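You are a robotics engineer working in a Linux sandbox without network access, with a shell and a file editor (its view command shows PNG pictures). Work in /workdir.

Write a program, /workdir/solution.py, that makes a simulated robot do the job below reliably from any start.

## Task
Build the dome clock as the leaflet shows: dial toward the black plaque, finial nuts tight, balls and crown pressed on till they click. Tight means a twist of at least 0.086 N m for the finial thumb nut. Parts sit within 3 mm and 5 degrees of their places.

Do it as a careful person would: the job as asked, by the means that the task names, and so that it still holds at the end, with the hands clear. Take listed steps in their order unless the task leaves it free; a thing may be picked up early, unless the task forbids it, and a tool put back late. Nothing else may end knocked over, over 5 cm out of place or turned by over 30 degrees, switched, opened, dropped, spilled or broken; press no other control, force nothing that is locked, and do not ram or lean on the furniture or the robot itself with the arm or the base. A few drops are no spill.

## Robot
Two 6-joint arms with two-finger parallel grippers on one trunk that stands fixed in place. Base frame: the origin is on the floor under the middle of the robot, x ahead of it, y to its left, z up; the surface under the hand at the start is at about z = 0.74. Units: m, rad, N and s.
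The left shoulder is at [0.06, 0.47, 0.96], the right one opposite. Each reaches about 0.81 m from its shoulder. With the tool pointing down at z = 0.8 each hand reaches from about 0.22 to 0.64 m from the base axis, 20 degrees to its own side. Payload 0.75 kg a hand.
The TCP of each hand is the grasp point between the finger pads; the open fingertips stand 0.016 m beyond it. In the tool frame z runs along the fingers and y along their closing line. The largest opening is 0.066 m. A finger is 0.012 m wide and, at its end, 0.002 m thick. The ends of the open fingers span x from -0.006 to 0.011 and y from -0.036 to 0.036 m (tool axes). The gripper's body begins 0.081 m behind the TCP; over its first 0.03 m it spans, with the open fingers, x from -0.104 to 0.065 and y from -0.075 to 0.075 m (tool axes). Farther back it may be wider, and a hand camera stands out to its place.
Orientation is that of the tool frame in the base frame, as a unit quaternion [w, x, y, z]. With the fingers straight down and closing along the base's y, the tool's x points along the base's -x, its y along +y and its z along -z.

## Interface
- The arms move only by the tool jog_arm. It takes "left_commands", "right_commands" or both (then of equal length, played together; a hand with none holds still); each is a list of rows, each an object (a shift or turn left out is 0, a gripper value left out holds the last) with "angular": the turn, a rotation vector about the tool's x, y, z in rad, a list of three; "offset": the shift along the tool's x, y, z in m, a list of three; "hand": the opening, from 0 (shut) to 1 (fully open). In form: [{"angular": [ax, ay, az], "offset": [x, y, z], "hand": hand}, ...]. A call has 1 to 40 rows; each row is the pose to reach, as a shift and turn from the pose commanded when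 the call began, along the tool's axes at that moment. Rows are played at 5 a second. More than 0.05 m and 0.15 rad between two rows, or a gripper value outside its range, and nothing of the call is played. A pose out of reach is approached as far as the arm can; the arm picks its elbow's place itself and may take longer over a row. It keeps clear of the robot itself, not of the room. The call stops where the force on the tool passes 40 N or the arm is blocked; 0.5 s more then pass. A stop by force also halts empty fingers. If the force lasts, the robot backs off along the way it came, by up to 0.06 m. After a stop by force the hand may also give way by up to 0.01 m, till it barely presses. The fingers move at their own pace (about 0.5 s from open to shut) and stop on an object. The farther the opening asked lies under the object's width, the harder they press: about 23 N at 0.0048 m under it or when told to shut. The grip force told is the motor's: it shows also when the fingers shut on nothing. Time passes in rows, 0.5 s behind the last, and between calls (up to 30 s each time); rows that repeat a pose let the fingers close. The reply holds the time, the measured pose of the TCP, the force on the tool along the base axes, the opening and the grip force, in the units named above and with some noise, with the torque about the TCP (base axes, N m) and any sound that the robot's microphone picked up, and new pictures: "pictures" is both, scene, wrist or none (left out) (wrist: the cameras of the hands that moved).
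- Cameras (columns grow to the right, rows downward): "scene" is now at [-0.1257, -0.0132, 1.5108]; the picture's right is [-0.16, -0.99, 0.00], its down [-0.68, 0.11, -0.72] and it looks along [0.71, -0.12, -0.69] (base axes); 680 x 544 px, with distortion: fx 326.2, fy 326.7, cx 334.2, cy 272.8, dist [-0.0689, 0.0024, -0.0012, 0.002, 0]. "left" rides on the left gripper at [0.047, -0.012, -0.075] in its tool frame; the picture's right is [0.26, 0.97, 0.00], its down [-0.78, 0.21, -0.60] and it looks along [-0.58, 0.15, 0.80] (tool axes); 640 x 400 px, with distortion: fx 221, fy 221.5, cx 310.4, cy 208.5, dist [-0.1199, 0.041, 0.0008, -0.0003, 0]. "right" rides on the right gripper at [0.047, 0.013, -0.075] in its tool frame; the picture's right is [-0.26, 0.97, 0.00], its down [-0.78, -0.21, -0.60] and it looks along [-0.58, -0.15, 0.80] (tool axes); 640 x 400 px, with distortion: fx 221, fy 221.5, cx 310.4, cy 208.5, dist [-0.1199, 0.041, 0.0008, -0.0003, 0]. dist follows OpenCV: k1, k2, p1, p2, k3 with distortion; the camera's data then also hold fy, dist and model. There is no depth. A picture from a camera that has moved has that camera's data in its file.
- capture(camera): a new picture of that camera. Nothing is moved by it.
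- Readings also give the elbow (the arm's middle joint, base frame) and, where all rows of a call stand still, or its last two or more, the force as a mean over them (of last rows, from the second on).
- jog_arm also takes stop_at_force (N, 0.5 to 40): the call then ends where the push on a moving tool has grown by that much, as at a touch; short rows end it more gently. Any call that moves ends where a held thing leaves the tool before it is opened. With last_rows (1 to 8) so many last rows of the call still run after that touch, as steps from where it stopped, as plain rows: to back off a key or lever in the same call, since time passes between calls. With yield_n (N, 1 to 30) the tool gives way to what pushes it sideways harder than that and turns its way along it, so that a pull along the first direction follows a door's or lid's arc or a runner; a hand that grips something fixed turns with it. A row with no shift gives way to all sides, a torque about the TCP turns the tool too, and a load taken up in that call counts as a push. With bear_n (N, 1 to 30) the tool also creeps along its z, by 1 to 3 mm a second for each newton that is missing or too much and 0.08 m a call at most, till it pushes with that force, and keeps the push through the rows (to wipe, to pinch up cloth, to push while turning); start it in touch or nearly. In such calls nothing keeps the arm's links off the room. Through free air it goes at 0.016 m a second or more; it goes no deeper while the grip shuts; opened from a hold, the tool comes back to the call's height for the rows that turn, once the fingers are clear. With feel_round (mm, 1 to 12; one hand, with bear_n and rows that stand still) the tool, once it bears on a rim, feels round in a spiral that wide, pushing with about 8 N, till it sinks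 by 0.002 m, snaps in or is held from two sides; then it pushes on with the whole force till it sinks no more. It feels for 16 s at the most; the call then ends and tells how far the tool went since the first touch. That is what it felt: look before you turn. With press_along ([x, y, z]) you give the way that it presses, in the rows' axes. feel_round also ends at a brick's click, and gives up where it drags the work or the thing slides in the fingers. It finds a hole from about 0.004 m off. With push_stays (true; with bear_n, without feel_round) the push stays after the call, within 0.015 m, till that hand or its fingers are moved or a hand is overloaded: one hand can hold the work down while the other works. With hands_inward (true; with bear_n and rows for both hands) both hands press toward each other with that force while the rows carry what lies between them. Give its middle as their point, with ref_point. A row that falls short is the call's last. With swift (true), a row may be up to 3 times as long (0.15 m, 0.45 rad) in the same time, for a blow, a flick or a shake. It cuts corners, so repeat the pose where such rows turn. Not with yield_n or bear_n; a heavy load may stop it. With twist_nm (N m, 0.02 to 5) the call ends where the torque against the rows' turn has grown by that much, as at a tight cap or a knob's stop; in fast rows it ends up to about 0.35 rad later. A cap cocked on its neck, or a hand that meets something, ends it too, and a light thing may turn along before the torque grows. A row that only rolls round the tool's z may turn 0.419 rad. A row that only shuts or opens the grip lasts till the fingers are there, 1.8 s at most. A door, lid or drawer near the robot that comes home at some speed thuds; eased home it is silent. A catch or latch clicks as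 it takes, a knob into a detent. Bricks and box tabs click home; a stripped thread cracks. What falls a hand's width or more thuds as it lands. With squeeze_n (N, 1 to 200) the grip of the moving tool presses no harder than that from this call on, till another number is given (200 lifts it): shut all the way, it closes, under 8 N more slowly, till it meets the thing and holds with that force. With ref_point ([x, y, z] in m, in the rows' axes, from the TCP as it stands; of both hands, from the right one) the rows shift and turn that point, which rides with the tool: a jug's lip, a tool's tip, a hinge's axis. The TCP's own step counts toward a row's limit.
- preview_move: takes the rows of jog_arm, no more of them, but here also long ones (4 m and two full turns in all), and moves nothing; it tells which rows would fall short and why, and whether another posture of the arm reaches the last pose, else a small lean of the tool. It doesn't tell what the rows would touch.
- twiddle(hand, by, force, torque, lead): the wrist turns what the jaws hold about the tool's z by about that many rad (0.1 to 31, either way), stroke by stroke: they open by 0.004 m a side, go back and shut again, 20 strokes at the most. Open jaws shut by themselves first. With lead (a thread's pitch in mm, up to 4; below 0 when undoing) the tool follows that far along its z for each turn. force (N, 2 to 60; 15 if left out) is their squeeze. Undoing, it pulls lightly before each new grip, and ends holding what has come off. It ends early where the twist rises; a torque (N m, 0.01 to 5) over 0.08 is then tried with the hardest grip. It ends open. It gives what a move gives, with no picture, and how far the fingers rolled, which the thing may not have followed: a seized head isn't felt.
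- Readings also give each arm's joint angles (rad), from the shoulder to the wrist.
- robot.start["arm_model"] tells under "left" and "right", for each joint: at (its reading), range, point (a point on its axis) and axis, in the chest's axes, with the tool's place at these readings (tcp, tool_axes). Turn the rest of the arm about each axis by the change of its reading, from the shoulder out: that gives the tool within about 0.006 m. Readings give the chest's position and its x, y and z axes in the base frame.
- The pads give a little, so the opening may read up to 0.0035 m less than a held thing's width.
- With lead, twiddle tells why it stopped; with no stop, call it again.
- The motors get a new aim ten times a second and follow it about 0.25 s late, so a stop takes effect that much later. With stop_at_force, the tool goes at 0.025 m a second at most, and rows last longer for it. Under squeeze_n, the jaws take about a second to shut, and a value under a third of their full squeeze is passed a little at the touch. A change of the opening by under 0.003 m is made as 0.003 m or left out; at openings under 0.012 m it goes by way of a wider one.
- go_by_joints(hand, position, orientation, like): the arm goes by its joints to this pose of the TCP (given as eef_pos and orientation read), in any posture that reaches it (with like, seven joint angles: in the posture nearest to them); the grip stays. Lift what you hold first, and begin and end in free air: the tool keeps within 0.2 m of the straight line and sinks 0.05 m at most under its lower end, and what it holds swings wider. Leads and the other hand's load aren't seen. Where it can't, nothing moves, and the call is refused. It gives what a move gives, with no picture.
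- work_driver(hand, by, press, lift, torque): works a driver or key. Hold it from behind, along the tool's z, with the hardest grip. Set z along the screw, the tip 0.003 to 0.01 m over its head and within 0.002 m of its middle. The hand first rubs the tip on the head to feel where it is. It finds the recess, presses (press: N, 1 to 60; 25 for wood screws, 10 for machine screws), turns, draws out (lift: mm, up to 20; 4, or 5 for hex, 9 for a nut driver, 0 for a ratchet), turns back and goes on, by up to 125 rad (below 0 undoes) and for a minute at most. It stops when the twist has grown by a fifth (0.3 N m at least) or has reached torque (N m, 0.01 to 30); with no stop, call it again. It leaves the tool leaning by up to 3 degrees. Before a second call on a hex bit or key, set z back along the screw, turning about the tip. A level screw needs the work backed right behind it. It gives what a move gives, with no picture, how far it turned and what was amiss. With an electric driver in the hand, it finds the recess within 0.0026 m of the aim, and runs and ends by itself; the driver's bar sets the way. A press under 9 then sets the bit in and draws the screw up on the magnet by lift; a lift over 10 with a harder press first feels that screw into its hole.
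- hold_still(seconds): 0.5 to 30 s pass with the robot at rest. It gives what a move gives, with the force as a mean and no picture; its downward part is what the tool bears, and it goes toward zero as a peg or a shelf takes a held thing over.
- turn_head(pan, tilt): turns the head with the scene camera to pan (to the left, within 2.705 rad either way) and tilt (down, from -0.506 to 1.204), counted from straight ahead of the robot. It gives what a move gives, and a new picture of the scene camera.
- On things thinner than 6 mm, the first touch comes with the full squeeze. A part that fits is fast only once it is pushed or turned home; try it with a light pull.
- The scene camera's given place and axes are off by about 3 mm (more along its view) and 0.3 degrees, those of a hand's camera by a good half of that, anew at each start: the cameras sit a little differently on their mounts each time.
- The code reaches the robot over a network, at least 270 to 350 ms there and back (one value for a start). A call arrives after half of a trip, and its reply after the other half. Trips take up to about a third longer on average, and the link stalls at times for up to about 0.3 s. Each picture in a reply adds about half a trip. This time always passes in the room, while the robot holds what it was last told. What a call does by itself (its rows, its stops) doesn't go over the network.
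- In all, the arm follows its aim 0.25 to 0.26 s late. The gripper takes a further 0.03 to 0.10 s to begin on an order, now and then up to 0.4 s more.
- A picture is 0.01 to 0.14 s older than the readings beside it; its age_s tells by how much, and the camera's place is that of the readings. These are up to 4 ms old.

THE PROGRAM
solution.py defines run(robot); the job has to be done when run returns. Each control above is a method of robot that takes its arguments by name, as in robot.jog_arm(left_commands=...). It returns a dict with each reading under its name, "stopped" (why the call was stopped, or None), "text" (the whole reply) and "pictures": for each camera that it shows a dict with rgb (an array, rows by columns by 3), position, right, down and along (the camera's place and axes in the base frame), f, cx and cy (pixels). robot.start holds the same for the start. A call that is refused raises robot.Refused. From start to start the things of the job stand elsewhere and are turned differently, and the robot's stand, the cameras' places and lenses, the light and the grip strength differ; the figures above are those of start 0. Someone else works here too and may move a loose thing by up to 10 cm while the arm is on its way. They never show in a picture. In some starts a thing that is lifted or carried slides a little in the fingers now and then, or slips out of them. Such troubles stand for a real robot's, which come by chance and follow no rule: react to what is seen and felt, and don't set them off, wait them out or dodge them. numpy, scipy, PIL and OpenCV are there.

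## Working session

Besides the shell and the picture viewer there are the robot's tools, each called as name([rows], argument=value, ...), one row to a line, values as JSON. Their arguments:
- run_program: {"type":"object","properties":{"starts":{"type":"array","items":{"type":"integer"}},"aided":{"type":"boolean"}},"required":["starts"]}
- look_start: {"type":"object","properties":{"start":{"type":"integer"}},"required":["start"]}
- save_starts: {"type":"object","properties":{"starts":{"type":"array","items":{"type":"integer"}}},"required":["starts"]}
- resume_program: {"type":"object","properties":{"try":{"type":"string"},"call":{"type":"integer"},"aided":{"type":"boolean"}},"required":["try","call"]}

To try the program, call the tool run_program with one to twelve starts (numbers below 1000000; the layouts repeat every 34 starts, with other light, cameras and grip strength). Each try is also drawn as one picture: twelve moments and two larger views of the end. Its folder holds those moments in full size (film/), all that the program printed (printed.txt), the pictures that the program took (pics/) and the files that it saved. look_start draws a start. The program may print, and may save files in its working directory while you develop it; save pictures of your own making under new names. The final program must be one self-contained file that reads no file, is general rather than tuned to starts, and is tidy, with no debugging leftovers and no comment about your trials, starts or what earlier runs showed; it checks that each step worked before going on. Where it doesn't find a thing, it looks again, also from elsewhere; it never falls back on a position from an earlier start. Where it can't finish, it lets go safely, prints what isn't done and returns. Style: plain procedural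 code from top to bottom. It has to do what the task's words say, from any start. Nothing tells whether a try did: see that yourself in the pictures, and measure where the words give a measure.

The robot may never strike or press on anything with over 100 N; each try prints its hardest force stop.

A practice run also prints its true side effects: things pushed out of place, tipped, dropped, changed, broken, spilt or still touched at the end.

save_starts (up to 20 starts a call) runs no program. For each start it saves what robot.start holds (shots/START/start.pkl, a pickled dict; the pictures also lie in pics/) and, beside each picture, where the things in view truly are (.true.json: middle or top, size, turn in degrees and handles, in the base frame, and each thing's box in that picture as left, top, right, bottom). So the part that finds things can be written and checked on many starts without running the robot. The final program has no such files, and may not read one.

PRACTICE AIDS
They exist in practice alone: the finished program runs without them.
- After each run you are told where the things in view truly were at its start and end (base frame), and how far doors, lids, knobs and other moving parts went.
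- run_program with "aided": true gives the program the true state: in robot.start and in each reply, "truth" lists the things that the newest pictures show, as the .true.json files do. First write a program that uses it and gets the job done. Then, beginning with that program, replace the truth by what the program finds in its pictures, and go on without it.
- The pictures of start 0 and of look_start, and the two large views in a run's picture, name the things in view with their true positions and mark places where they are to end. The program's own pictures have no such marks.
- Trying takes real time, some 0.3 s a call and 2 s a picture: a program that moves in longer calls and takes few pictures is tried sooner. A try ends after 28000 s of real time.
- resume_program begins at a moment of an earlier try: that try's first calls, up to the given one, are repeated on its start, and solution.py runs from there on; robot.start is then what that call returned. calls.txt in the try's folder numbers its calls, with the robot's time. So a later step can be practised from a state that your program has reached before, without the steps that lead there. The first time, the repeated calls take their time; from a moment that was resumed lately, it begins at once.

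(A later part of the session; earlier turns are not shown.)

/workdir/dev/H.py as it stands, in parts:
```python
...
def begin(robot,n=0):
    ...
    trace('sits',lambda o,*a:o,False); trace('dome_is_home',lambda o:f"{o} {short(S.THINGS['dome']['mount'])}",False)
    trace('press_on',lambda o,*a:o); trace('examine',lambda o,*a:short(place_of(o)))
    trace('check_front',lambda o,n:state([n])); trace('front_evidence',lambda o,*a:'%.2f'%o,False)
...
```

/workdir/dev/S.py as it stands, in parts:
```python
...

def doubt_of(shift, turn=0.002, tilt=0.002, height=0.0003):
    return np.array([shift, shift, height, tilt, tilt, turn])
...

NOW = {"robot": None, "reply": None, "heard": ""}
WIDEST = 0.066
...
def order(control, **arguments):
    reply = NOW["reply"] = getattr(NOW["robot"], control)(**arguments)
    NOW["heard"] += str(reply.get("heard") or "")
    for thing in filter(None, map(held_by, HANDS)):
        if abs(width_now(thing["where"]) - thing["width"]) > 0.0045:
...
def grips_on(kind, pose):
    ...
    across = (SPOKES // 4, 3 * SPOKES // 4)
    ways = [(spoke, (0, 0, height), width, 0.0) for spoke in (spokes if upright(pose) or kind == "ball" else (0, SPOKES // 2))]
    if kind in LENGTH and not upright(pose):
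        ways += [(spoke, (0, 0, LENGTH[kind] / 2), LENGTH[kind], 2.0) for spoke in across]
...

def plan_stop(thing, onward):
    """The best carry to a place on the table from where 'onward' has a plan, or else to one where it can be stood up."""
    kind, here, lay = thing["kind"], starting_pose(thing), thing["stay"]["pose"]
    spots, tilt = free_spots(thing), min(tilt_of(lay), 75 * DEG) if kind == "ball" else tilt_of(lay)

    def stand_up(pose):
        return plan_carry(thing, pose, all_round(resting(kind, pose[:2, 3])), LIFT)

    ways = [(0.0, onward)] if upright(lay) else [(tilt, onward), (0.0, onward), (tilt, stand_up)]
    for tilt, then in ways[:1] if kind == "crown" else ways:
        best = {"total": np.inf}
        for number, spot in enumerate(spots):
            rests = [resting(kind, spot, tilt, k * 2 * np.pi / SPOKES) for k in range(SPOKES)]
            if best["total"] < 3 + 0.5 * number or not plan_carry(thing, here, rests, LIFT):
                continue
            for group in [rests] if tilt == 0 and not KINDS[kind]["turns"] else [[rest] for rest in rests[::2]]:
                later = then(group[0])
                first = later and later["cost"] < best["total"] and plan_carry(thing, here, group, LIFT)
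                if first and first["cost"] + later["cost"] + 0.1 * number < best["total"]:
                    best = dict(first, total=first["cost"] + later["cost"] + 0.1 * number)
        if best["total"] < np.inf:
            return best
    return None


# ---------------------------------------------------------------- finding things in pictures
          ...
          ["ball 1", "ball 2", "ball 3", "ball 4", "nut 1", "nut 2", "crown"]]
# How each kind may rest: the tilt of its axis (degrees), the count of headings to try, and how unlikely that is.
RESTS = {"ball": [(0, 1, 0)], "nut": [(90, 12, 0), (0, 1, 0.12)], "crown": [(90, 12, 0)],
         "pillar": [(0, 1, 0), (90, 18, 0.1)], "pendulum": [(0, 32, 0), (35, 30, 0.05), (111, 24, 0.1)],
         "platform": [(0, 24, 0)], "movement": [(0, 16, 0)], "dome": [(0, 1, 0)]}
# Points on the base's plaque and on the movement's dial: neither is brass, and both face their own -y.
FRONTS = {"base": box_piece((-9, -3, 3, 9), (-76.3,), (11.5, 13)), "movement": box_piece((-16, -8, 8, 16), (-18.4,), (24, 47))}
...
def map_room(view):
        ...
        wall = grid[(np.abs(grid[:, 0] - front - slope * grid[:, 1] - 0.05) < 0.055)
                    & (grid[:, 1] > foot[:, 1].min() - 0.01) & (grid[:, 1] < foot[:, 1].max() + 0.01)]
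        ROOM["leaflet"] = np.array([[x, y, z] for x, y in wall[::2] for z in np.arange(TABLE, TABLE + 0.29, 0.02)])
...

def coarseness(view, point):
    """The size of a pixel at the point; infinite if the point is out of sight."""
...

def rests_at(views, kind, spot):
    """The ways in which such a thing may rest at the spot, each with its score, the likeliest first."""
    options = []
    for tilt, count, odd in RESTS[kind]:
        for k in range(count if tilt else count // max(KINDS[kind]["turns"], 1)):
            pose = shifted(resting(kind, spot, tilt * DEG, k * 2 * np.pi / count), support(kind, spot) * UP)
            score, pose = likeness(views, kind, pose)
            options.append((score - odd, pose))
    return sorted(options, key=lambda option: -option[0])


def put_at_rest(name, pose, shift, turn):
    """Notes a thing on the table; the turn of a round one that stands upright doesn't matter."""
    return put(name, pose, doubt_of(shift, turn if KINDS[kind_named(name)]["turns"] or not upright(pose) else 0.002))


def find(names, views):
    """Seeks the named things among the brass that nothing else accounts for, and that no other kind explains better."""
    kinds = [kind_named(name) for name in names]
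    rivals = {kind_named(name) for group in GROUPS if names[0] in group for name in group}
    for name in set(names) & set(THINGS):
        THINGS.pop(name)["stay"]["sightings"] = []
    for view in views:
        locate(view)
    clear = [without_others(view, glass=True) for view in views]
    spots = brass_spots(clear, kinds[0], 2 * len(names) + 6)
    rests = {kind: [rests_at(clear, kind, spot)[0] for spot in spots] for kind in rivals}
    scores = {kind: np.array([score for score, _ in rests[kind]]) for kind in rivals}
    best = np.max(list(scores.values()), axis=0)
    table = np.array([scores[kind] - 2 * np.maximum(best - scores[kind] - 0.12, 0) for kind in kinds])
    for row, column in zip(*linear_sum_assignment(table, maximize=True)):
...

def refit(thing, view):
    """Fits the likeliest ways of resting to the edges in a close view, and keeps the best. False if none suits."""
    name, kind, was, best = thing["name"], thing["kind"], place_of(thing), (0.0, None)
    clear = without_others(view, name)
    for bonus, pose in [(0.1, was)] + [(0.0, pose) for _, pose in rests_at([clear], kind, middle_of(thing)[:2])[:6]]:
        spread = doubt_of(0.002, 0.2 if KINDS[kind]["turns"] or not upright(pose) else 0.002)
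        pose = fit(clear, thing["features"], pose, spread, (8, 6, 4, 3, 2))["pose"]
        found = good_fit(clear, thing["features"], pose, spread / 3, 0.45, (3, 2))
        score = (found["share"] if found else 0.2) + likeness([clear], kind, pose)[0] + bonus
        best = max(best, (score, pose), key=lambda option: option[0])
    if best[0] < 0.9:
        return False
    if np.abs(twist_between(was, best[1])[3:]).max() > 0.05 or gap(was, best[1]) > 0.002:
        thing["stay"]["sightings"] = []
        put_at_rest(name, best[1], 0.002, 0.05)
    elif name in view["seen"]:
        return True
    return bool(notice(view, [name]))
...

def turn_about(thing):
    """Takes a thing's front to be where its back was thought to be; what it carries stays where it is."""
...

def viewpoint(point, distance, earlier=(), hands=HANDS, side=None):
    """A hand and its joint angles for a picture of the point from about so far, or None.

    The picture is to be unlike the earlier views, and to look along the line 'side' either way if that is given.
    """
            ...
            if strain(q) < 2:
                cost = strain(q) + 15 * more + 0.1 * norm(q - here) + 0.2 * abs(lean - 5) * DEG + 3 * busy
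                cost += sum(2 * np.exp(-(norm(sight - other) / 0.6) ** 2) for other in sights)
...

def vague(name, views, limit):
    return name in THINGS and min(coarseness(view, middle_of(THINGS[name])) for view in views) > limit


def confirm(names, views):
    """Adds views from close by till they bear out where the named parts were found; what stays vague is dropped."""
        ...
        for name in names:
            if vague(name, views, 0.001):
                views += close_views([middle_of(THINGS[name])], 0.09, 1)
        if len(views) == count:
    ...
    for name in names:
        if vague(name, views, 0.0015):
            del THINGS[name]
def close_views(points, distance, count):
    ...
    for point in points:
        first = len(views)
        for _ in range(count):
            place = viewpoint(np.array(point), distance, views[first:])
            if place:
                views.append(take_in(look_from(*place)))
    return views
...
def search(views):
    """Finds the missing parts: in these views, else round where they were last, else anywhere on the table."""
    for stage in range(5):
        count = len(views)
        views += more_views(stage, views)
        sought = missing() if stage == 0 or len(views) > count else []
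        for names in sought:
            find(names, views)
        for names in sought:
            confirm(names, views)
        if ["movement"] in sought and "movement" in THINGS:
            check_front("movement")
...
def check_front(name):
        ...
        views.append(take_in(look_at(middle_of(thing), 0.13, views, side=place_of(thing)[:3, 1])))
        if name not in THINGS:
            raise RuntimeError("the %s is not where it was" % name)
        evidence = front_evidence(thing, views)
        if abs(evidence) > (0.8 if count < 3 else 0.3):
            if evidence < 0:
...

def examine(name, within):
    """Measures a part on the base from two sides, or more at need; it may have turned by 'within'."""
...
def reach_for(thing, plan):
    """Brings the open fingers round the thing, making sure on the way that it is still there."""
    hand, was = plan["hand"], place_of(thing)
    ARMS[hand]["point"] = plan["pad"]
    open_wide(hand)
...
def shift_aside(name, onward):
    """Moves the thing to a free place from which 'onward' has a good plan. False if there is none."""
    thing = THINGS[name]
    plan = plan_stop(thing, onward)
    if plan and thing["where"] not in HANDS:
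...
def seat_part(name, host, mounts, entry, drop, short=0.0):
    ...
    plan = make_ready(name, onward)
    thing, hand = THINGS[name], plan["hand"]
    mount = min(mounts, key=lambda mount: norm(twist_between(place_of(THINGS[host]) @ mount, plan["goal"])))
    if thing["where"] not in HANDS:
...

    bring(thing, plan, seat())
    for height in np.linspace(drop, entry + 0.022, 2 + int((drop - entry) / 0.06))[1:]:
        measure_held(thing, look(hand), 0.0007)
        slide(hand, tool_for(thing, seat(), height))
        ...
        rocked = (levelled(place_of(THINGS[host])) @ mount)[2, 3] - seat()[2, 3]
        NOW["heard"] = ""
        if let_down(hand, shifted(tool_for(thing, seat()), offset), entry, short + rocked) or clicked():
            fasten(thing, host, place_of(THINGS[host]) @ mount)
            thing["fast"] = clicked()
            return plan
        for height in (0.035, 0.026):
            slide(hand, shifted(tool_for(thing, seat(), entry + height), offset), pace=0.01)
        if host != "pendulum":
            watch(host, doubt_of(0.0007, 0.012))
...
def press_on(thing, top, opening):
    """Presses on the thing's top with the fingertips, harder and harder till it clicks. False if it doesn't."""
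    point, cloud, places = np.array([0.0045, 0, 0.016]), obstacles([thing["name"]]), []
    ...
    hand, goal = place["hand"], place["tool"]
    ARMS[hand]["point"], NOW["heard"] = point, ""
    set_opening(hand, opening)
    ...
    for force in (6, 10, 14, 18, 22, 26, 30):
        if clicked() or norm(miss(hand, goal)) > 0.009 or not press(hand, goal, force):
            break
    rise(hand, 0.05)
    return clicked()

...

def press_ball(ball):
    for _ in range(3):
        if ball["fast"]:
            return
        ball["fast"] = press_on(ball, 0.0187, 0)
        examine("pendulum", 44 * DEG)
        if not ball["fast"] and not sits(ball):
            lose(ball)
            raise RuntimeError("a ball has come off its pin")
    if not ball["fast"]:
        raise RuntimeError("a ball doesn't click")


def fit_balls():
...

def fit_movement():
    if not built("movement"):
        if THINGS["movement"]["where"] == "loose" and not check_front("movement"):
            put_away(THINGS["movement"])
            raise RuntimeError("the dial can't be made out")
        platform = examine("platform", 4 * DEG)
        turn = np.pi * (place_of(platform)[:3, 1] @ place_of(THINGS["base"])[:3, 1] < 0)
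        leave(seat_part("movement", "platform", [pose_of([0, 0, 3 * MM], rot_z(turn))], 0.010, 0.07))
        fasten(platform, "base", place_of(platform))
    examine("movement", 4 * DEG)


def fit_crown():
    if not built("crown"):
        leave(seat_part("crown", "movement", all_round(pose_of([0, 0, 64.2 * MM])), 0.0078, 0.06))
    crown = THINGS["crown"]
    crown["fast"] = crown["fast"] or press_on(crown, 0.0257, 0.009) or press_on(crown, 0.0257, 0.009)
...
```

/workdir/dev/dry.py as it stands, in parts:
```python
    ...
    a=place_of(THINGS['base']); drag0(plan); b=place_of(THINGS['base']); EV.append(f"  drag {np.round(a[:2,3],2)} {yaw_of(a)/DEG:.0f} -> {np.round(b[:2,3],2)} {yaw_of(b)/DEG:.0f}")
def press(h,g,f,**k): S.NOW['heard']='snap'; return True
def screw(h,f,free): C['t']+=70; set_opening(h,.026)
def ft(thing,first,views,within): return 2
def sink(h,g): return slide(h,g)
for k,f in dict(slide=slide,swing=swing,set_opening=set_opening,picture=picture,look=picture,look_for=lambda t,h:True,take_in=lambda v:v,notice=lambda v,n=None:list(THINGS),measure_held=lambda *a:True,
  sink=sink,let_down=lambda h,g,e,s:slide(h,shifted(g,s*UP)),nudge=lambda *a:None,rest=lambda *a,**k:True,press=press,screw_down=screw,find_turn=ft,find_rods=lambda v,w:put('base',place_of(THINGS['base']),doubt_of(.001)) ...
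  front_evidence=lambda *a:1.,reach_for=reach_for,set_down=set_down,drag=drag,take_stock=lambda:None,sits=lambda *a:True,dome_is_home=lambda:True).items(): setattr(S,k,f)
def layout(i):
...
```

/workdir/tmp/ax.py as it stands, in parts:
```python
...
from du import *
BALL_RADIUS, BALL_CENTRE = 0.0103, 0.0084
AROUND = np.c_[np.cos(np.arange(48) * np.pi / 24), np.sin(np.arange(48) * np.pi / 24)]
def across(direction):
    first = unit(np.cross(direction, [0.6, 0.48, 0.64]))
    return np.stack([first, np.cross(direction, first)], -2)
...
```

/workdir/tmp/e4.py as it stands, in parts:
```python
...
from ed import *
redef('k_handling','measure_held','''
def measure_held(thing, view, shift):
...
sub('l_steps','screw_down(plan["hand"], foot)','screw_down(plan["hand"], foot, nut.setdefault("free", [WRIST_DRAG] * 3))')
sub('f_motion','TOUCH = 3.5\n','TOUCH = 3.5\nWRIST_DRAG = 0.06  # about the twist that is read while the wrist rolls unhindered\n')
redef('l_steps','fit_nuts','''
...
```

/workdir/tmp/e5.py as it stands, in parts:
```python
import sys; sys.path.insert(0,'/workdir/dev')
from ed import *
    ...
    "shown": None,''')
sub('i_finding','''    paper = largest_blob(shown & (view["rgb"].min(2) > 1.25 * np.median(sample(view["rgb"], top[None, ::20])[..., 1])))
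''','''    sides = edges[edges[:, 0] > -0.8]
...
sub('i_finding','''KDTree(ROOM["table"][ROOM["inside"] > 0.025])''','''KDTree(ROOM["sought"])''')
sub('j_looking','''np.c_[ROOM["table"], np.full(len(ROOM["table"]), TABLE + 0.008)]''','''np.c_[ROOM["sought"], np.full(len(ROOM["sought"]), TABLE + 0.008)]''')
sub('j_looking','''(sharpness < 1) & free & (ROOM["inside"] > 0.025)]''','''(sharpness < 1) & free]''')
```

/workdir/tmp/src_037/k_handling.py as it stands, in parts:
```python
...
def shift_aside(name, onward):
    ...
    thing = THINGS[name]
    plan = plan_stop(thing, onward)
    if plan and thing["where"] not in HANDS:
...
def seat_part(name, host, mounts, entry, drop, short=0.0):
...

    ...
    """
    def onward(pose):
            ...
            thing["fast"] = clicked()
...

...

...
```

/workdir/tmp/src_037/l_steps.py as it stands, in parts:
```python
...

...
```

View /workdir/tmp/v.png

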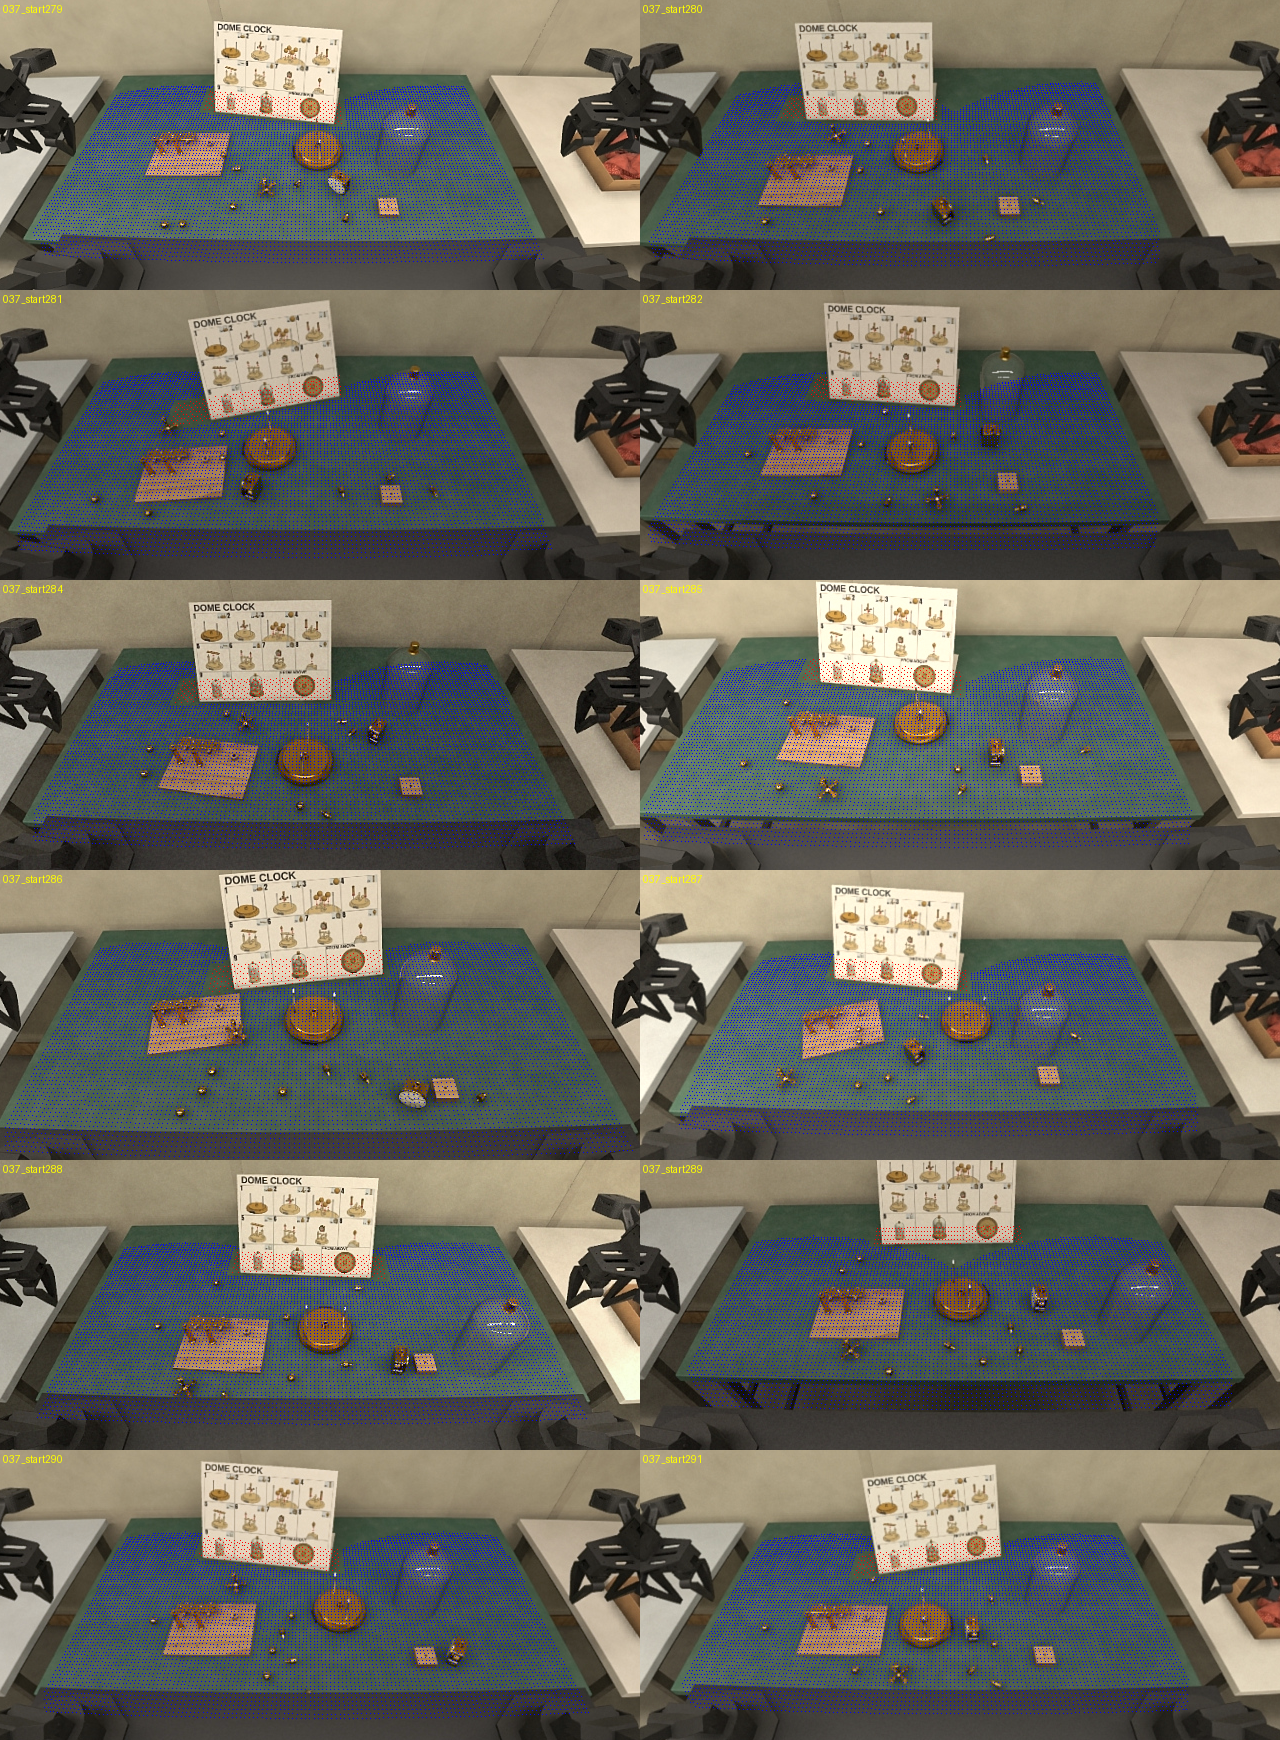

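```bash
cd /workdir; cat > tmp/e6.py <<'E'
import sys; sys.path.insert(0,'/workdir/dev')
from ed import *
sub('i_finding','''(grid[:, 1] > foot[:, 1].min() - 0.01) & (grid[:, 1] < foot[:, 1].max() + 0.01)''','''(grid[:, 1] > level[:, 1].min() - 0.02) & (grid[:, 1] < level[:, 1].max() + 0.02)''')
# --- rests given as rotations
redef('h_grips','resting','''
def resting(kind, spot, rot=np.eye(3)):
    """The pose of a thing that rests on the table so turned, its middle over the spot."""
    solid = KINDS[kind]["solid"]
    middle = rot @ solid["middle"]
    return pose_of([spot[0] - middle[0], spot[1] - middle[1], TABLE - (np.vstack(solid["corners"]) @ rot[2]).min()], rot)


def all_rests(kind, spot, rot=np.eye(3)):
    return [resting(kind, spot, rot_z(k * 2 * np.pi / SPOKES) @ rot) for k in range(SPOKES)]
''')
redef('h_grips','plan_stop','''
def plan_stop(thing, onward):
    """The best carry to a place on the table from where 'onward' has a plan, or else to one where it can be stood up."""
    kind, here, lay = thing["kind"], starting_pose(thing), thing["stay"]["pose"]
    spots, standing, lying = free_spots(thing), np.eye(3), lay[:3, :3]

    def stand_up(pose):
        return plan_carry(thing, pose, all_rests(kind, pose[:2, 3]), LIFT)

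    ways = [(standing, onward)] if upright(lay) else [(lying, onward), (standing, onward), (lying, stand_up)]
    for rot, then in ways[:1] if kind == "crown" else ways:
        best = {"total": np.inf}
        for number, spot in enumerate(spots):
            rests = all_rests(kind, spot, rot)
            if best["total"] < 3 + 0.5 * number or not plan_carry(thing, here, rests, LIFT):
                continue
            for group in [rests] if rot is standing and not KINDS[kind]["turns"] else [[rest] for rest in rests[::2]]:
                later = then(group[0])
                first = later and later["cost"] < best["total"] and plan_carry(thing, here, group, LIFT)
                if first and first["cost"] + later["cost"] + 0.1 * number < best["total"]:
                    best = dict(first, total=first["cost"] + later["cost"] + 0.1 * number)
        if best["total"] < np.inf:
            return best
    return None
''')
sub('h_grips','''    ways = [(spoke, (0, 0, height), width, 0.0) for spoke in (spokes if upright(pose) or kind == "ball" else (0, SPOKES // 2))]
''','''    ways = [(spoke, (0, 0, height), width, 0.0) for spoke in (spokes if upright(pose) else (0, SPOKES // 2))]
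    if kind == "ball" and not upright(pose):
        ways = [(spoke, (0, 0, height), width, 6 * (pose[:3, 2] @ tool_rot(heading_of(pose) + spoke * 2 * np.pi / SPOKES, 0)[:, 1]) ** 2)
                for spoke in spokes]
''')
sub('i_finding','''# How each kind may rest: the tilt of its axis (degrees), the count of headings to try, and how unlikely that is.
RESTS = {"ball": [(0, 1, 0)], "nut": [(90, 12, 0), (0, 1, 0.12)], "crown": [(90, 12, 0)],
         "pillar": [(0, 1, 0), (90, 18, 0.1)], "pendulum": [(0, 32, 0), (35, 30, 0.05), (111, 24, 0.1)],
         "platform": [(0, 24, 0)], "movement": [(0, 16, 0)], "dome": [(0, 1, 0)]}
''','''# How each kind may rest: the tilt of its axis and its turn about that (degrees), the count of headings to try,
# and how unlikely that is.
RESTS = {"ball": [(0, 0, 1, 0)], "nut": [(90, 0, 12, 0), (0, 0, 1, 0.12)], "crown": [(90, 0, 12, 0)],
         "pillar": [(0, 0, 1, 0), (90, 0, 18, 0.1)], "pendulum": [(0, 0, 32, 0), (35, 0, 30, 0.05), (111, 0, 24, 0.1)],
         "platform": [(0, 0, 24, 0)], "movement": [(0, 0, 16, 0), (90, -90, 16, 0.05), (90, 90, 16, 0.05)],
         "dome": [(0, 0, 1, 0)]}
CLOSE = 0.001  # a view is a close one where its pixels are smaller than this
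''')
redef('i_finding','coarseness','''
def coarseness(view, point, radius=0.0):
    """The size of a pixel at the point; infinite unless it is in sight, with what lies within the radius."""
    points = point + radius * np.array([[0, 0, 0], [1, 0, 0], [-1, 0, 0], [0, 1, 0], [0, -1, 0]])
    return norm(point - view["pose"][:3, 3]) / view["focal"][0] if in_sight(view, pixels_of(view, points)).all() else np.inf
''')
redef('i_finding','rests_at','''
def rests_at(views, kind, spot):
    """The ways in which such a thing may rest at the spot, each with its score, the likeliest first."""
    options = []
    for tilt, turn, count, odd in RESTS[kind]:
        for k in range(count if tilt else count // max(KINDS[kind]["turns"], 1)):
            rot = rot_z(k * 2 * np.pi / count) @ rot_y(tilt * DEG) @ rot_z(turn * DEG)
            score, pose = likeness(views, kind, shifted(resting(kind, spot, rot), support(kind, spot) * UP))
            options.append((score - odd, pose))
    return sorted(options, key=lambda option: -option[0])


def edge_fit(view, kind, pose):
    """The share of the outline that a close view bears out once a resting thing is fitted from this pose, and the fit."""
    features = KINDS[kind]["features"]
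    spread = doubt_of(0.002, 0.2 if KINDS[kind]["turns"] or not upright(pose) else 0.002)
    found = fit(view, features, pose, spread, (8, 6, 4, 3, 2))
    plain = fit(view, [(body, "any") for body, _ in features], found["pose"], spread / 3, (3, 2))
    return (found["share"] + plain["share"]) / 2, found["pose"]


def likeliest(views, kind, spot):
    """The score and pose of the best way for such a thing to rest at the spot; the edges in a close view count too."""
    options = rests_at(views, kind, spot)
    sizes = [coarseness(view, carry(options[0][1], outer_body(kind)["middle"]), 0.018) for view in views]
    if min(sizes) > CLOSE:
        return options[0]
    fits = [(score, *edge_fit(views[np.argmin(sizes)], kind, pose)) for score, pose in options[:6]]
    return max(((score + share - 0.6, pose) for score, share, pose in fits), key=lambda option: option[0])
''')
sub('i_finding','''rests = {kind: [rests_at(clear, kind, spot)[0] for spot in spots] for kind in rivals}''','''rests = {kind: [likeliest(clear, kind, spot) for spot in spots] for kind in rivals}''')
redef('i_finding','refit','''
def refit(thing, view):
    """Fits the likeliest ways of resting to the edges in a close view, and keeps the best. False if none suits."""
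    name, kind, was, best = thing["name"], thing["kind"], place_of(thing), (0.0, None)
    clear = without_others(view, name)
    for bonus, pose in [(0.1, was)] + [(0.0, pose) for _, pose in rests_at([clear], kind, middle_of(thing)[:2])[:6]]:
        share, pose = edge_fit(clear, kind, pose)
        best = max(best, (share + likeness([clear], kind, pose)[0] + bonus, pose), key=lambda option: option[0])
    if best[0] < 1.05:
        return False
    if np.abs(twist_between(was, best[1])[3:]).max() > 0.05 or gap(was, best[1]) > 0.002:
        thing["stay"]["sightings"] = []
        put_at_rest(name, best[1], 0.002, 0.05)
    elif name in view["seen"]:
        return True
    return bool(notice(view, [name]))
''')
redef('j_looking','vague','''
def vague(name, views, limit):
    clear = (without_others(view, name, glass=True) for view in views)
    return name in THINGS and not any(coarseness(view, middle_of(THINGS[name]), 0.018) < limit for view in clear)
''')
sub('j_looking','''            if vague(name, views, 0.001):
                views += close_views([middle_of(THINGS[name])], 0.09, 1)''','''            if vague(name, views, CLOSE):
                views += close_views([middle_of(THINGS[name])], 0.07, 1, views[first:])''')
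sub('j_looking','''    for _ in range(3):
        count = len(views)
        for name in names:
            if vague''','''    first = len(views)
    for _ in range(3):
        count = len(views)
        for name in names:
            if vague''')
sub('j_looking','''        if vague(name, views, 0.0015):''','''        if name in THINGS and min(coarseness(view, middle_of(THINGS[name])) for view in views) > 1.5 * CLOSE:''')
redef('j_looking','close_views','''
def close_views(points, distance, count, earlier=()):
    """So many views of each of the points, as far as the hands can get them, unlike the earlier ones from near by."""
    views = []
    for point in np.array(points):
        for _ in range(count):
            near = [view for view in [*earlier, *views] if norm(view["pose"][:3, 3] - point) < distance + 0.16]
            place = viewpoint(point, distance, near)
            if place:
                views.append(take_in(look_from(*place)))
    return views
''')
sub('j_looking','''    for stage in range(5):
        count = len(views)
''','''    for stage in range(5):
        if stage == 3 and any(name not in THINGS for name in GROUPS[-1]):
            for thing in [THINGS[name] for name in GROUPS[-1] if name in THINGS and THINGS[name]["where"] == "loose"]:
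                lose(thing)  # one small part may have been taken for another
        count = len(views)
''')
sub('j_looking','''if ["movement"] in sought and "movement" in THINGS:''','''if ["movement"] in sought and "movement" in THINGS and upright(place_of(THINGS["movement"])):''')
sub('j_looking','''def viewpoint(point, distance, earlier=(), hands=HANDS, side=None):''','''def viewpoint(point, distance, earlier=(), hands=HANDS, side=None, low=False):''')
sub('j_looking','''    The picture is to be unlike the earlier views, and to look along the line 'side' either way if that is given.''','''    The picture is to be unlike the earlier views, to look along the line 'side' either way if that is given,
    and to be taken from low down if that is asked for.''')
sub('j_looking','''0.2 * abs(lean - 5) * DEG + 3 * busy''','''(-3 * sight[2] if low else 0.2 * abs(lean - 5) * DEG) + 3 * busy''')
# --- the ball's axis
sub('i_finding','''def turn_about(thing):''','''def square_to(directions):
    """Two directions that are square to each of these, and to one another."""
    first = unit(np.cross(directions, [0.6, 0.48, 0.64]))
    return np.stack([first, np.cross(directions, first)], -2)


def ball_rim(view, centre):
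    """Where the view has a ball's centre, the ways from there to its outline, and how far that lies outside a sphere's."""
    for reach in (8, 5, 4):
        out = CIRCLE @ square_to(unit(view["pose"][:3, 3] - centre))
        pixels = pixels_of(view, centre + BALL_RADIUS * out)
        slope = (pixels_of(view, centre + (BALL_RADIUS + MM) * out) - pixels) / MM
        offsets, found = edge_offsets(view, pixels, unit(slope), "brass", reach)
        if found.sum() < len(CIRCLE) / 2:
            return None
        offsets, out, step = (offsets / np.linalg.norm(slope, axis=1))[found], out[found], np.zeros(4)
        slopes = np.c_[out, np.ones(len(out))]
        for width in (0.002, 0.001, 0.0005, 0.0004):
            weighted = slopes.T / (1 + ((offsets - slopes @ step) / width) ** 2) ** 2
            step = np.linalg.solve(weighted @ slopes + np.diag([0.1, 0.1, 0.1, 3]), weighted @ offsets)
        centre = centre + step[:3]
    return centre, out, offsets - slopes @ step


def flat_evidence(view, flats, centre, out, offsets):
    """For each way that a ball's flat may face: does the outline show a cut there, and the picture a dark hole?"""
    beyond = np.arccos(BALL_CENTRE / BALL_RADIUS) - np.arccos(np.clip(flats @ out.T, -1, 1))
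    cut = BALL_RADIUS * (np.cos(np.maximum(beyond, 0)) - 1)
    by_outline = (np.log1p((offsets / 0.0005) ** 2) - np.log1p(((offsets - cut) / 0.0005) ** 2)).sum(1) / 25
    middles, ring = centre + BALL_CENTRE * flats[:, None], MM * CIRCLE[::3] @ square_to(flats)
    hole, face = pixels_of(view, middles + np.hstack([0.8 * ring, 1.9 * ring])), pixels_of(view, middles + 4.6 * ring)
    light = np.log(view["rgb"][..., 0] + 12)
    dark = np.percentile(sample(light, face), 20, axis=1) - np.percentile(sample(light, hole), 20, axis=1)
    facing = (unit(view["pose"][:3, 3] - middles[:, 0]) * flats).sum(1) * in_sight(view, face).all(1)
    return by_outline + 2 * np.clip((facing - 0.25) / 0.3, 0, 1) * (np.clip(dark, -0.05, 0.5) - 0.15)


def ball_pose(views, centre):
    """How a ball at about this centre lies by these views, and by what margin; None if fewer than three show it."""
    rots = np.array([rot_z(heading) @ rot_y(tilt * DEG) for tilt in BALL_TILTS
                     for heading in np.arange(0, 360 if tilt else 1, 5) * DEG])
    rims = [(view, rim) for view in views for rim in [ball_rim(view, centre)] if rim]
    if len(rims) < 3:
        return None, 0.0
    squares = [square_to(unit(rim[0] - view["pose"][:3, 3])) for view, rim in rims]
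    centre = np.linalg.lstsq(np.vstack(squares), np.hstack([square @ rim[0] for square, (_, rim) in zip(squares, rims)]),
                             rcond=None)[0]
    floor = TABLE + support("ball", centre[:2])
    scores = sum(flat_evidence(view, -rots[:, :, 2], *rim) for view, rim in rims)
    scores[0] += np.clip((floor + 0.00915 - centre[2]) / 0.004, -0.3, 0.25)  # on its flat a ball stands lower
    best = scores.argmax()
    centre[2] = floor + (BALL_RADIUS if best else BALL_CENTRE)
    others = rots[:, :, 2] @ rots[best, :, 2] < np.cos(35 * DEG)
    return pose_of(centre - BALL_CENTRE * rots[best, :, 2], rots[best]), scores[best] - scores[others].max()


def turn_about(thing):''')
sub('i_finding','''# Points on the base's plaque''','''BALL_RADIUS, BALL_CENTRE = 0.0103, 0.0084
BALL_TILTS = (0, 51, 71, 101, 124, 153, 180)  # at these a ball lies still
CIRCLE = np.c_[np.cos(np.arange(48) * np.pi / 24), np.sin(np.arange(48) * np.pi / 24)]
# Points on the base's plaque''')
sub('j_looking','''def examine(name, within):''','''def examine_ball(name):
    """Looks at a loose ball from low down on several sides, till it is clear where its flat with the hole is."""
    views, pose = [], None
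    for _ in range(8):
        centre = carry(place_of(THINGS[name]), BALL_CENTRE * UP)
        place = viewpoint(centre, 0.045, views, low=True)
        if not place:
            break
        view = look_from(*place)
        view["seen"] = notice(view, [other for other in THINGS if other != name])
        if gone(THINGS[name], view):
            break
        views.append(without_others(view, name, glass=True))
        for view in views:
            view["pose"] = camera_pose(view)
        pose, margin = ball_pose(views, centre)
        if margin > 0.18:
            break
    if pose is None:
        lose(THINGS[name])
        raise RuntimeError("the ball is not where it was")
    THINGS[name]["stay"]["sightings"] = []
    put_at_rest(name, pose, 0.001, 0.05)
    for view in views:
        notice(view, [name])


def examine(name, within):''')
sub('l_steps','''def fit_balls():''','''def stand_ball(name):
    """Makes sure that a ball stands on its flat; where the hand can't lean far enough, it is turned there by stages."""
    for _ in range(8):
        if THINGS[name]["where"] in HANDS:
            return
        examine_ball(name)
        ball = THINGS[name]
        if upright(place_of(ball)):
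            return
        if not has_grip(ball):
            clear_round(ball)
        plan = plan_turning(ball)
        take(ball, plan)
        set_down(ball, plan)
    raise RuntimeError("a ball won't stand on its flat")


def plan_turning(ball):
    """The carry that sets a ball down as nearly upright as can be; for one that lies on its top, any heading will do."""
    here, spots, best = place_of(ball), free_spots(ball)[:5], (np.inf, None)
    if tilt_of(here) > 170 * DEG:
        away = min((here[:2, 3] - SHOULDER[hand][:2] for hand in HANDS), key=norm)
        here = pose_of(here[:3, 3], rot_z(np.arctan2(away[1], away[0])) @ rot_y(179.9 * DEG))
        put_at_rest(ball["name"], here, 0.001, 0.002)
    for stage, tilt in enumerate(tilt for tilt in BALL_TILTS if tilt * DEG < tilt_of(here) + 0.1):
        for number, spot in enumerate(spots):
            if best[0] > 3 * stage + 0.5 * number:
                plan = plan_carry(ball, here, all_rests("ball", spot, rot_y(tilt * DEG)), LIFT)
                if plan and plan["cost"] + 3 * stage + 0.5 * number < best[0]:
                    best = (plan["cost"] + 3 * stage + 0.5 * number, plan)
    if not best[1]:
        raise RuntimeError("no hand can turn a ball")
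    return best[1]


def fit_balls():''')
sub('l_steps','''        name = next_of("ball")
''','''        name = next_of("ball")
        stand_ball(name)
''')
# --- clicks heard on letting go count too
sub('k_handling','''    The fingers still hold it then, but it counts as built. Tells the plan that was followed.
''','''    Once it is let go there it counts as built, and as fast if it has clicked.
''')
sub('k_handling','''            thing["fast"] = clicked()
            return plan
''','''            leave(plan)
            thing["fast"] = clicked()
            return
''')
sub('k_handling','''            fasten(thing, host, place_of(THINGS[host]) @ mount)
            leave(plan)''','''            fasten(thing, host, place_of(THINGS[host]) @ mount)
            thing["fast"] = clicked()
            leave(plan)''')
import re
p='/workdir/src/l_steps.py'; s=open(p).read()
s=s.replace('''            leave(seat_part(next_of("nut"), "base", [pose for rod in rods for pose in all_round(rod)],
                            (ROD_TOP - PLATFORM_SEAT - 3) * MM, 0.06, short=NUT_STOP))''','''            seat_part(next_of("nut"), "base", [pose for rod in rods for pose in all_round(rod)],
                      (ROD_TOP - PLATFORM_SEAT - 3) * MM, 0.06, short=NUT_STOP)''')
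s=re.sub(r'leave\((seat_part\(.*\))\)\n',r'\1\n',s)
open(p,'w').write(s)
E
python tmp/e6.py; grep -n "seat_part\|leave(\|\"fast\"" src/l_steps.py src/k_handling.py
```

```text
src/l_steps.py:169:        seat_part("pendulum", "base", all_round(pose_of([0, 0, 28 * MM]), 4), (SOCKET_TOP - 28) * MM, 0.10)
src/l_steps.py:175:        if ball["fast"]:
src/l_steps.py:177:        ball["fast"] = press_on(ball, 0.0187, 0)
src/l_steps.py:179:        if not ball["fast"] and not sits(ball):
src/l_steps.py:182:    if not ball["fast"]:
src/l_steps.py:235:        seat_part(name, "pendulum", [pose for pin in pins for pose in all_round(pin)], 0.006, 0.075)
src/l_steps.py:236:        if THINGS[name]["fast"]:
src/l_steps.py:256:        leave(plan)
src/l_steps.py:263:        seat_part(next_of("pillar"), "base", seats, (ROD_TOP - PILLAR_SEAT) * MM, 0.125)
src/l_steps.py:270:        seat_part("platform", "base", seats, (ROD_TOP - PLATFORM_SEAT) * MM, 0.07)
src/l_steps.py:357:        nut["fast"] = True
src/l_steps.py:365:        slack = [nut for nut in built("nut") if not nut["fast"]]
src/l_steps.py:374:            seat_part(next_of("nut"), "base", [pose for rod in rods for pose in all_round(rod)],
src/l_steps.py:388:        seat_part("movement", "platform", [pose_of([0, 0, 3 * MM], rot_z(turn))], 0.010, 0.07)
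src/l_steps.py:395:        seat_part("crown", "movement", all_round(pose_of([0, 0, 64.2 * MM])), 0.0078, 0.06)
src/l_steps.py:397:    crown["fast"] = crown["fast"] or press_on(crown, 0.0257, 0.009) or press_on(crown, 0.0257, 0.009)
src/l_steps.py:398:    if not crown["fast"]:
src/l_steps.py:424:        seat_part("dome", "base", seats, 0.085, 0.205)
src/l_steps.py:439:        leave(plan)
src/k_handling.py:214:def seat_part(name, host, mounts, entry, drop, short=0.0):
src/k_handling.py:249:            thing["fast"] = clicked()
src/k_handling.py:250:            leave(plan)
src/k_handling.py:251:            thing["fast"] = clicked()
src/k_handling.py:273:def leave(plan):
```

```bash
cd /workdir; grep -oh "heard: [a-z ,]*" runs/03[4-7]*/log.txt | sort | uniq -c; cat > tmp/e7.py <<'E'
import sys; sys.path.insert(0,'/workdir/dev')
from ed import *
sub('f_motion','''NOW = {"robot": None, "reply": None, "heard": ""}''','''NOW = {"robot": None, "reply": None, "part": {}}  # the last reply, and the part that is being put on''')
sub('f_motion','''    NOW["heard"] += str(reply.get("heard") or "")
''','''    if any(sound in str(reply.get("heard")) for sound in ("snap", "click")):
        NOW["part"]["clicked"] = True
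''')
redef('f_motion','clicked','')
sub('k_handling','''        NOW["heard"] = ""
        if let_down(hand, shifted(tool_for(thing, seat()), offset), entry, short + rocked) or clicked():
            fasten(thing, host, place_of(THINGS[host]) @ mount)
            thing["fast"] = clicked()
            leave(plan)
            thing["fast"] = clicked()
            return
''','''        if let_down(hand, shifted(tool_for(thing, seat()), offset), entry, short + rocked) or thing["clicked"]:
            fasten(thing, host, place_of(THINGS[host]) @ mount)
            leave(plan)
            return
''')
sub('k_handling','''    bring(thing, plan, seat())
''','''    bring(thing, plan, seat())
    NOW["part"], thing["clicked"], thing["tight"] = thing, False, False
''')
sub('k_handling','''    Once it is let go there it counts as built, and as fast if it has clicked.
''','''    Once it is let go there it counts as built.
''')
sub('k_handling','''harder and harder till it clicks. False if it doesn't."""''','''harder and harder till it clicks."""''')
sub('k_handling','''ARMS[hand]["point"], NOW["heard"] = point, ""''','''ARMS[hand]["point"] = point''')
sub('k_handling','''if clicked() or norm''','''if thing["clicked"] or norm''')
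sub('k_handling','''    rise(hand, 0.05)
    return clicked()''','''    rise(hand, 0.05)''')
redef('l_steps','press_ball','''
def press_ball(ball):
    for _ in range(3):
        if ball["clicked"]:
            return
        press_on(ball, 0.0187, 0)
        examine("pendulum", 44 * DEG)
        if not ball["clicked"] and not sits(ball):
            lose(ball)
            raise RuntimeError("a ball has come off its pin")
    if not ball["clicked"]:
        raise RuntimeError("a ball doesn't click")
''')
sub('l_steps','''if THINGS[name]["fast"]:''','''if THINGS[name]["clicked"]:''')
sub('l_steps','''nut["fast"]''','''nut["tight"]''',0)
sub('l_steps','''    crown["fast"] = crown["fast"] or press_on(crown, 0.0257, 0.009) or press_on(crown, 0.0257, 0.009)
    if not crown["fast"]:
        raise RuntimeError("the crown doesn't click")
''','''    if not crown["clicked"]:
        press_on(crown, 0.0257, 0.009)
    if not crown["clicked"]:
        examine("movement", 8 * DEG)
        if not sits(crown, (0, 0.002, 0.004)):
            lose(crown)
        raise RuntimeError("the crown doesn't click")
''')
redef('l_steps','fit_movement','''
def fit_movement():
    if not built("movement"):
        movement = known("movement")
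        while movement["where"] == "loose" and not upright(place_of(movement)):
            if not shift_aside("movement", lambda pose: upright(pose) and {"cost": 0.0}):
                raise RuntimeError("no hand can stand the movement up")
        if movement["where"] == "loose" and not check_front("movement"):
            put_away(movement)
            raise RuntimeError("the dial can't be made out")
        platform = examine("platform", 4 * DEG)
        turn = np.pi * (place_of(platform)[:3, 1] @ place_of(THINGS["base"])[:3, 1] < 0)
        seat_part("movement", "platform", [pose_of([0, 0, 3 * MM], rot_z(turn))], 0.010, 0.07)
        fasten(platform, "base", place_of(platform))
    examine("movement", 4 * DEG)
''')
sub('l_steps','''        while movement["where"] == "loose" and not upright(place_of(movement)):
            if not shift_aside("movement", lambda pose: upright(pose) and {"cost": 0.0}):
                raise RuntimeError("no hand can stand the movement up")
''','''        for _ in range(3):
            if not upright(movement["stay"]["pose"]):
                shift_aside("movement", lambda pose: upright(pose) and {"cost": 0.0})
        if not upright(movement["stay"]["pose"]):
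            raise RuntimeError("no hand can stand the movement up")
''')
sub('e_world','''def doubt_of(''','''def known(name):
    if name not in THINGS:
        raise RuntimeError("the %s is not to be found" % kind_named(name))
    return THINGS[name]


def doubt_of(''')
sub('k_handling','''        if name not in THINGS:
            raise RuntimeError("the %s is not to be found" % kind_named(name))
        thing = THINGS[name]
''','''        thing = known(name)
''')
sub('k_handling','''    thing = THINGS[name]
    plan = plan_stop''','''    thing = known(name)
    plan = plan_stop''')
sub('k_handling','''    thing, hand = THINGS[name], plan["hand"]
    mount''','''    thing, hand = known(name), plan["hand"]
    mount''')
sub('k_handling','''    hand, was = plan["hand"], place_of(thing)
''','''    hand, was = plan["hand"], place_of(known(thing["name"]))
''')
sub('l_steps','''        if THINGS[name]["where"] in HANDS:
            return
''','''        if known(name)["where"] in HANDS:
            return
''')
p='/workdir/dev/H.py'; s=open(p).read()
s=s.replace("trace('press_on',lambda o,*a:o);","trace('press_on',lambda o,t,*a:t['clicked']); trace('examine_ball',lambda o,n:state([n])); trace('ball_pose',lambda o,*a:f'{short(o[0])} {o[1]:.2f}',False);")
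open(p,'w').write(s)
p='/workdir/dev/dry.py'; s=open(p).read()
s=s.replace("S.NOW['heard']='snap'","S.NOW['part']['clicked']=True").replace("sits=lambda *a:True,","sits=lambda *a:True,examine_ball=eb,")
s=s.replace("def sink(h,g)","""def eb(name):
    V=[]; c=middle_of(THINGS[name]); o=[]
    for k in range(4):
        pl=viewpoint(c,.045,V,low=True)
        if not pl: o.append('none'); break
        V.append(look_from(*pl)); d=V[-1]['pose'][:3,3]-c; o.append(f"{pl[0][0]}{np.arctan2(d[1],d[0])/DEG:.0f}/{np.arcsin(d[2]/norm(d))/DEG:.0f}/{norm(d)*1e3:.0f}")
    EV.append(f"EXAM {np.round(c[:2],2)} "+' '.join(o))
def sink(h,g)""")
open(p,'w').write(s)
E
python tmp/e7.py; cd dev; python -c "import du,H"; (timeout 500 python dry.py -v 4 > ../tmp/d1.txt 2>&1 &) ; timeout 500 python dry.py -v 25; cat ../tmp/d1.txt
```

```text
     87 heard: snap
      2 heard: thud
      1 heard: thud, thud
25 ok sim 1669 cpu [4, 0, 11, 0, 1, 0, 3, 0, 0, 0, 0] downs 5 drags 1 maxc 3.3 [ 0.3  -0.03] 147
   take ball 1 l lean15 c0.2;   down [0.3  0.13] tilt0; take nut 1 l lean0 c0.1;   down [0.38 0.14] tilt90; take base r lean15 c0.4;   drag [ 0.49 -0.06] -153 -> [ 0.3  -0.03] 147; take pendulum l lean15 c0.3; EXAM [0.35 0.07] l46/23/129 l106/23/129 l-109/58/129 l7/38/129; take ball 4 l lean30 c0.9; EXAM [0.3  0.13] l26/23/129 l106/23/129 r-67/38/130 l-14/23/129; take ball 1 r lean30 c1.4; EXAM [0.32 0.22] r-106/24/130 l-14/23/129 l106/23/129 l47/38/129; take ball 3 l lean30 c1.2; EXAM [0.55 0.1 ] l147/38/129 l87/38/129 l-153/38/129 r-104/29/177; take ball 2 l lean15 c0.8;   down [0.3  0.13] tilt51; EXAM [0.29 0.13] l6/23/129 l66/23/129 l151/58/129 l-89/58/129; take ball 2 l lean15 c0.6;   down [0.29 0.13] tilt0; EXAM [0.29 0.13] l6/23/129 l66/23/129 l151/58/129 l-89/58/129; take ball 2 l lean0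 c1.6; take pillar 2 l lean15 c0.2; take pillar 1 l lean15 c0.5; take platform l lean15 c0.8; take nut 1 l lean50 c2.4; take nut 1 r lean0 c0.4; take nut 2 r lean15 c0.7;   down [ 0.48 -0.24] tilt90; take nut 2 r lean50 c2.5; take nut 2 r lean0 c0.5; take movement r lean15 c0.2; take crown r lean40 c3.3; take dome r lean30 c0.3
4 FAIL the movement: no hand can bring the movement to its place sim 1505 cpu [4, 0, 12, 0, 1, 0, 2] downs 4 drags 1 maxc 3.1 [ 0.31 -0.01] 116
   take nut 2 r lean15 c1.0;   down [ 0.42 -0.25] tilt90; take base r lean15 c0.1;   drag [ 0.39 -0.09] 161 -> [ 0.31 -0.01] 116; take pendulum r lean30 c0.7; EXAM [0.28 0.09] l66/23/129 l5/29/177 l91/58/129 l86/23/129; take ball 4 l lean30 c1.1; EXAM [0.33 0.16] l27/38/129 l87/38/129 l-169/58/129 l-69/58/129; take ball 3 l lean15 c1.1; EXAM [0.57 0.04] r-126/24/130 l165/29/177 r-126/24/130 l127/80/129; take ball 2 l lean40 c2.6;   down [0.31 0.17] tilt124; EXAM [0.32 0.17] l106/23/129 l7/38/129 l-169/58/129 l-69/58/129; take ball 2 l lean40 c0.8;   down [0.32 0.18] tilt51; EXAM [0.32 0.17] l106/23/129 l7/38/129 l-169/58/129 l-69/58/129; take ball 2 l lean30 c0.6;   down [0.32 0.17] tilt0; EXAM [0.32 0.17] l106/23/129 l7/38/129 l-169/58/129 l-69/58/129; take ball 2 l lean15 c1.2; EXAM [0.31 0.28] l-74/23/129 l46/23/129 l106/23/129 l-169/58/129; take ball 1 l lean15 c1.4; take pillar 2 l lean15 c0.1; take pillar 1 l lean15 c0.5; take platform l lean15 c0.8; take nut 2 r lean40 c3.1; take nut 2 r lean0 c0.4; take nut 1 r lean50 c2.6; take nut 1 l lean0 c0.4
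```

```bash
cd /workdir/dev; cat > ../tmp/dbg.py <<'E'
import sys; sys.path.insert(0,'/workdir/dev')
from dry import *
layout(4)
for title,step in S.STEPS[1:8]: step()
m=THINGS['movement']; print(place_of(m)[:3,3],yaw_of(place_of(m))/DEG,has_grip(m), place_of(THINGS['base'])[:3,3])
for t in THINGS.values():
    if t['where']=='loose': print(t['name'],middle_of(t)*1e3)
here=place_of(m); cloud=obstacles(['movement']); own=carry(here,KINDS['movement']['skin']).T
for hand in HANDS:
    for g in grips_on('movement',here):
        p=station(hand,here@g['grip'],LIFT)
        if p['cost']<9: print(hand,round(tilt_of(p['tool']@FLIP)/DEG),round(p['cost'],1),crowding(p,g['opening'],cloud,own))
print(len(free_spots(m)))
E
python ../tmp/dbg.py
```

```text
[ 0.66 -0.2   0.74] -153.0 False [ 0.31 -0.01  0.74]
base [310.   -10.   753.85]
movement [ 658.91 -194.82  776.  ]
dome [ 550.  -393.   948.9]
crown [ 260.  -361.   748.4]
block [ 310.  -290.   749.3]
board [485. 174. 744.]
24
```

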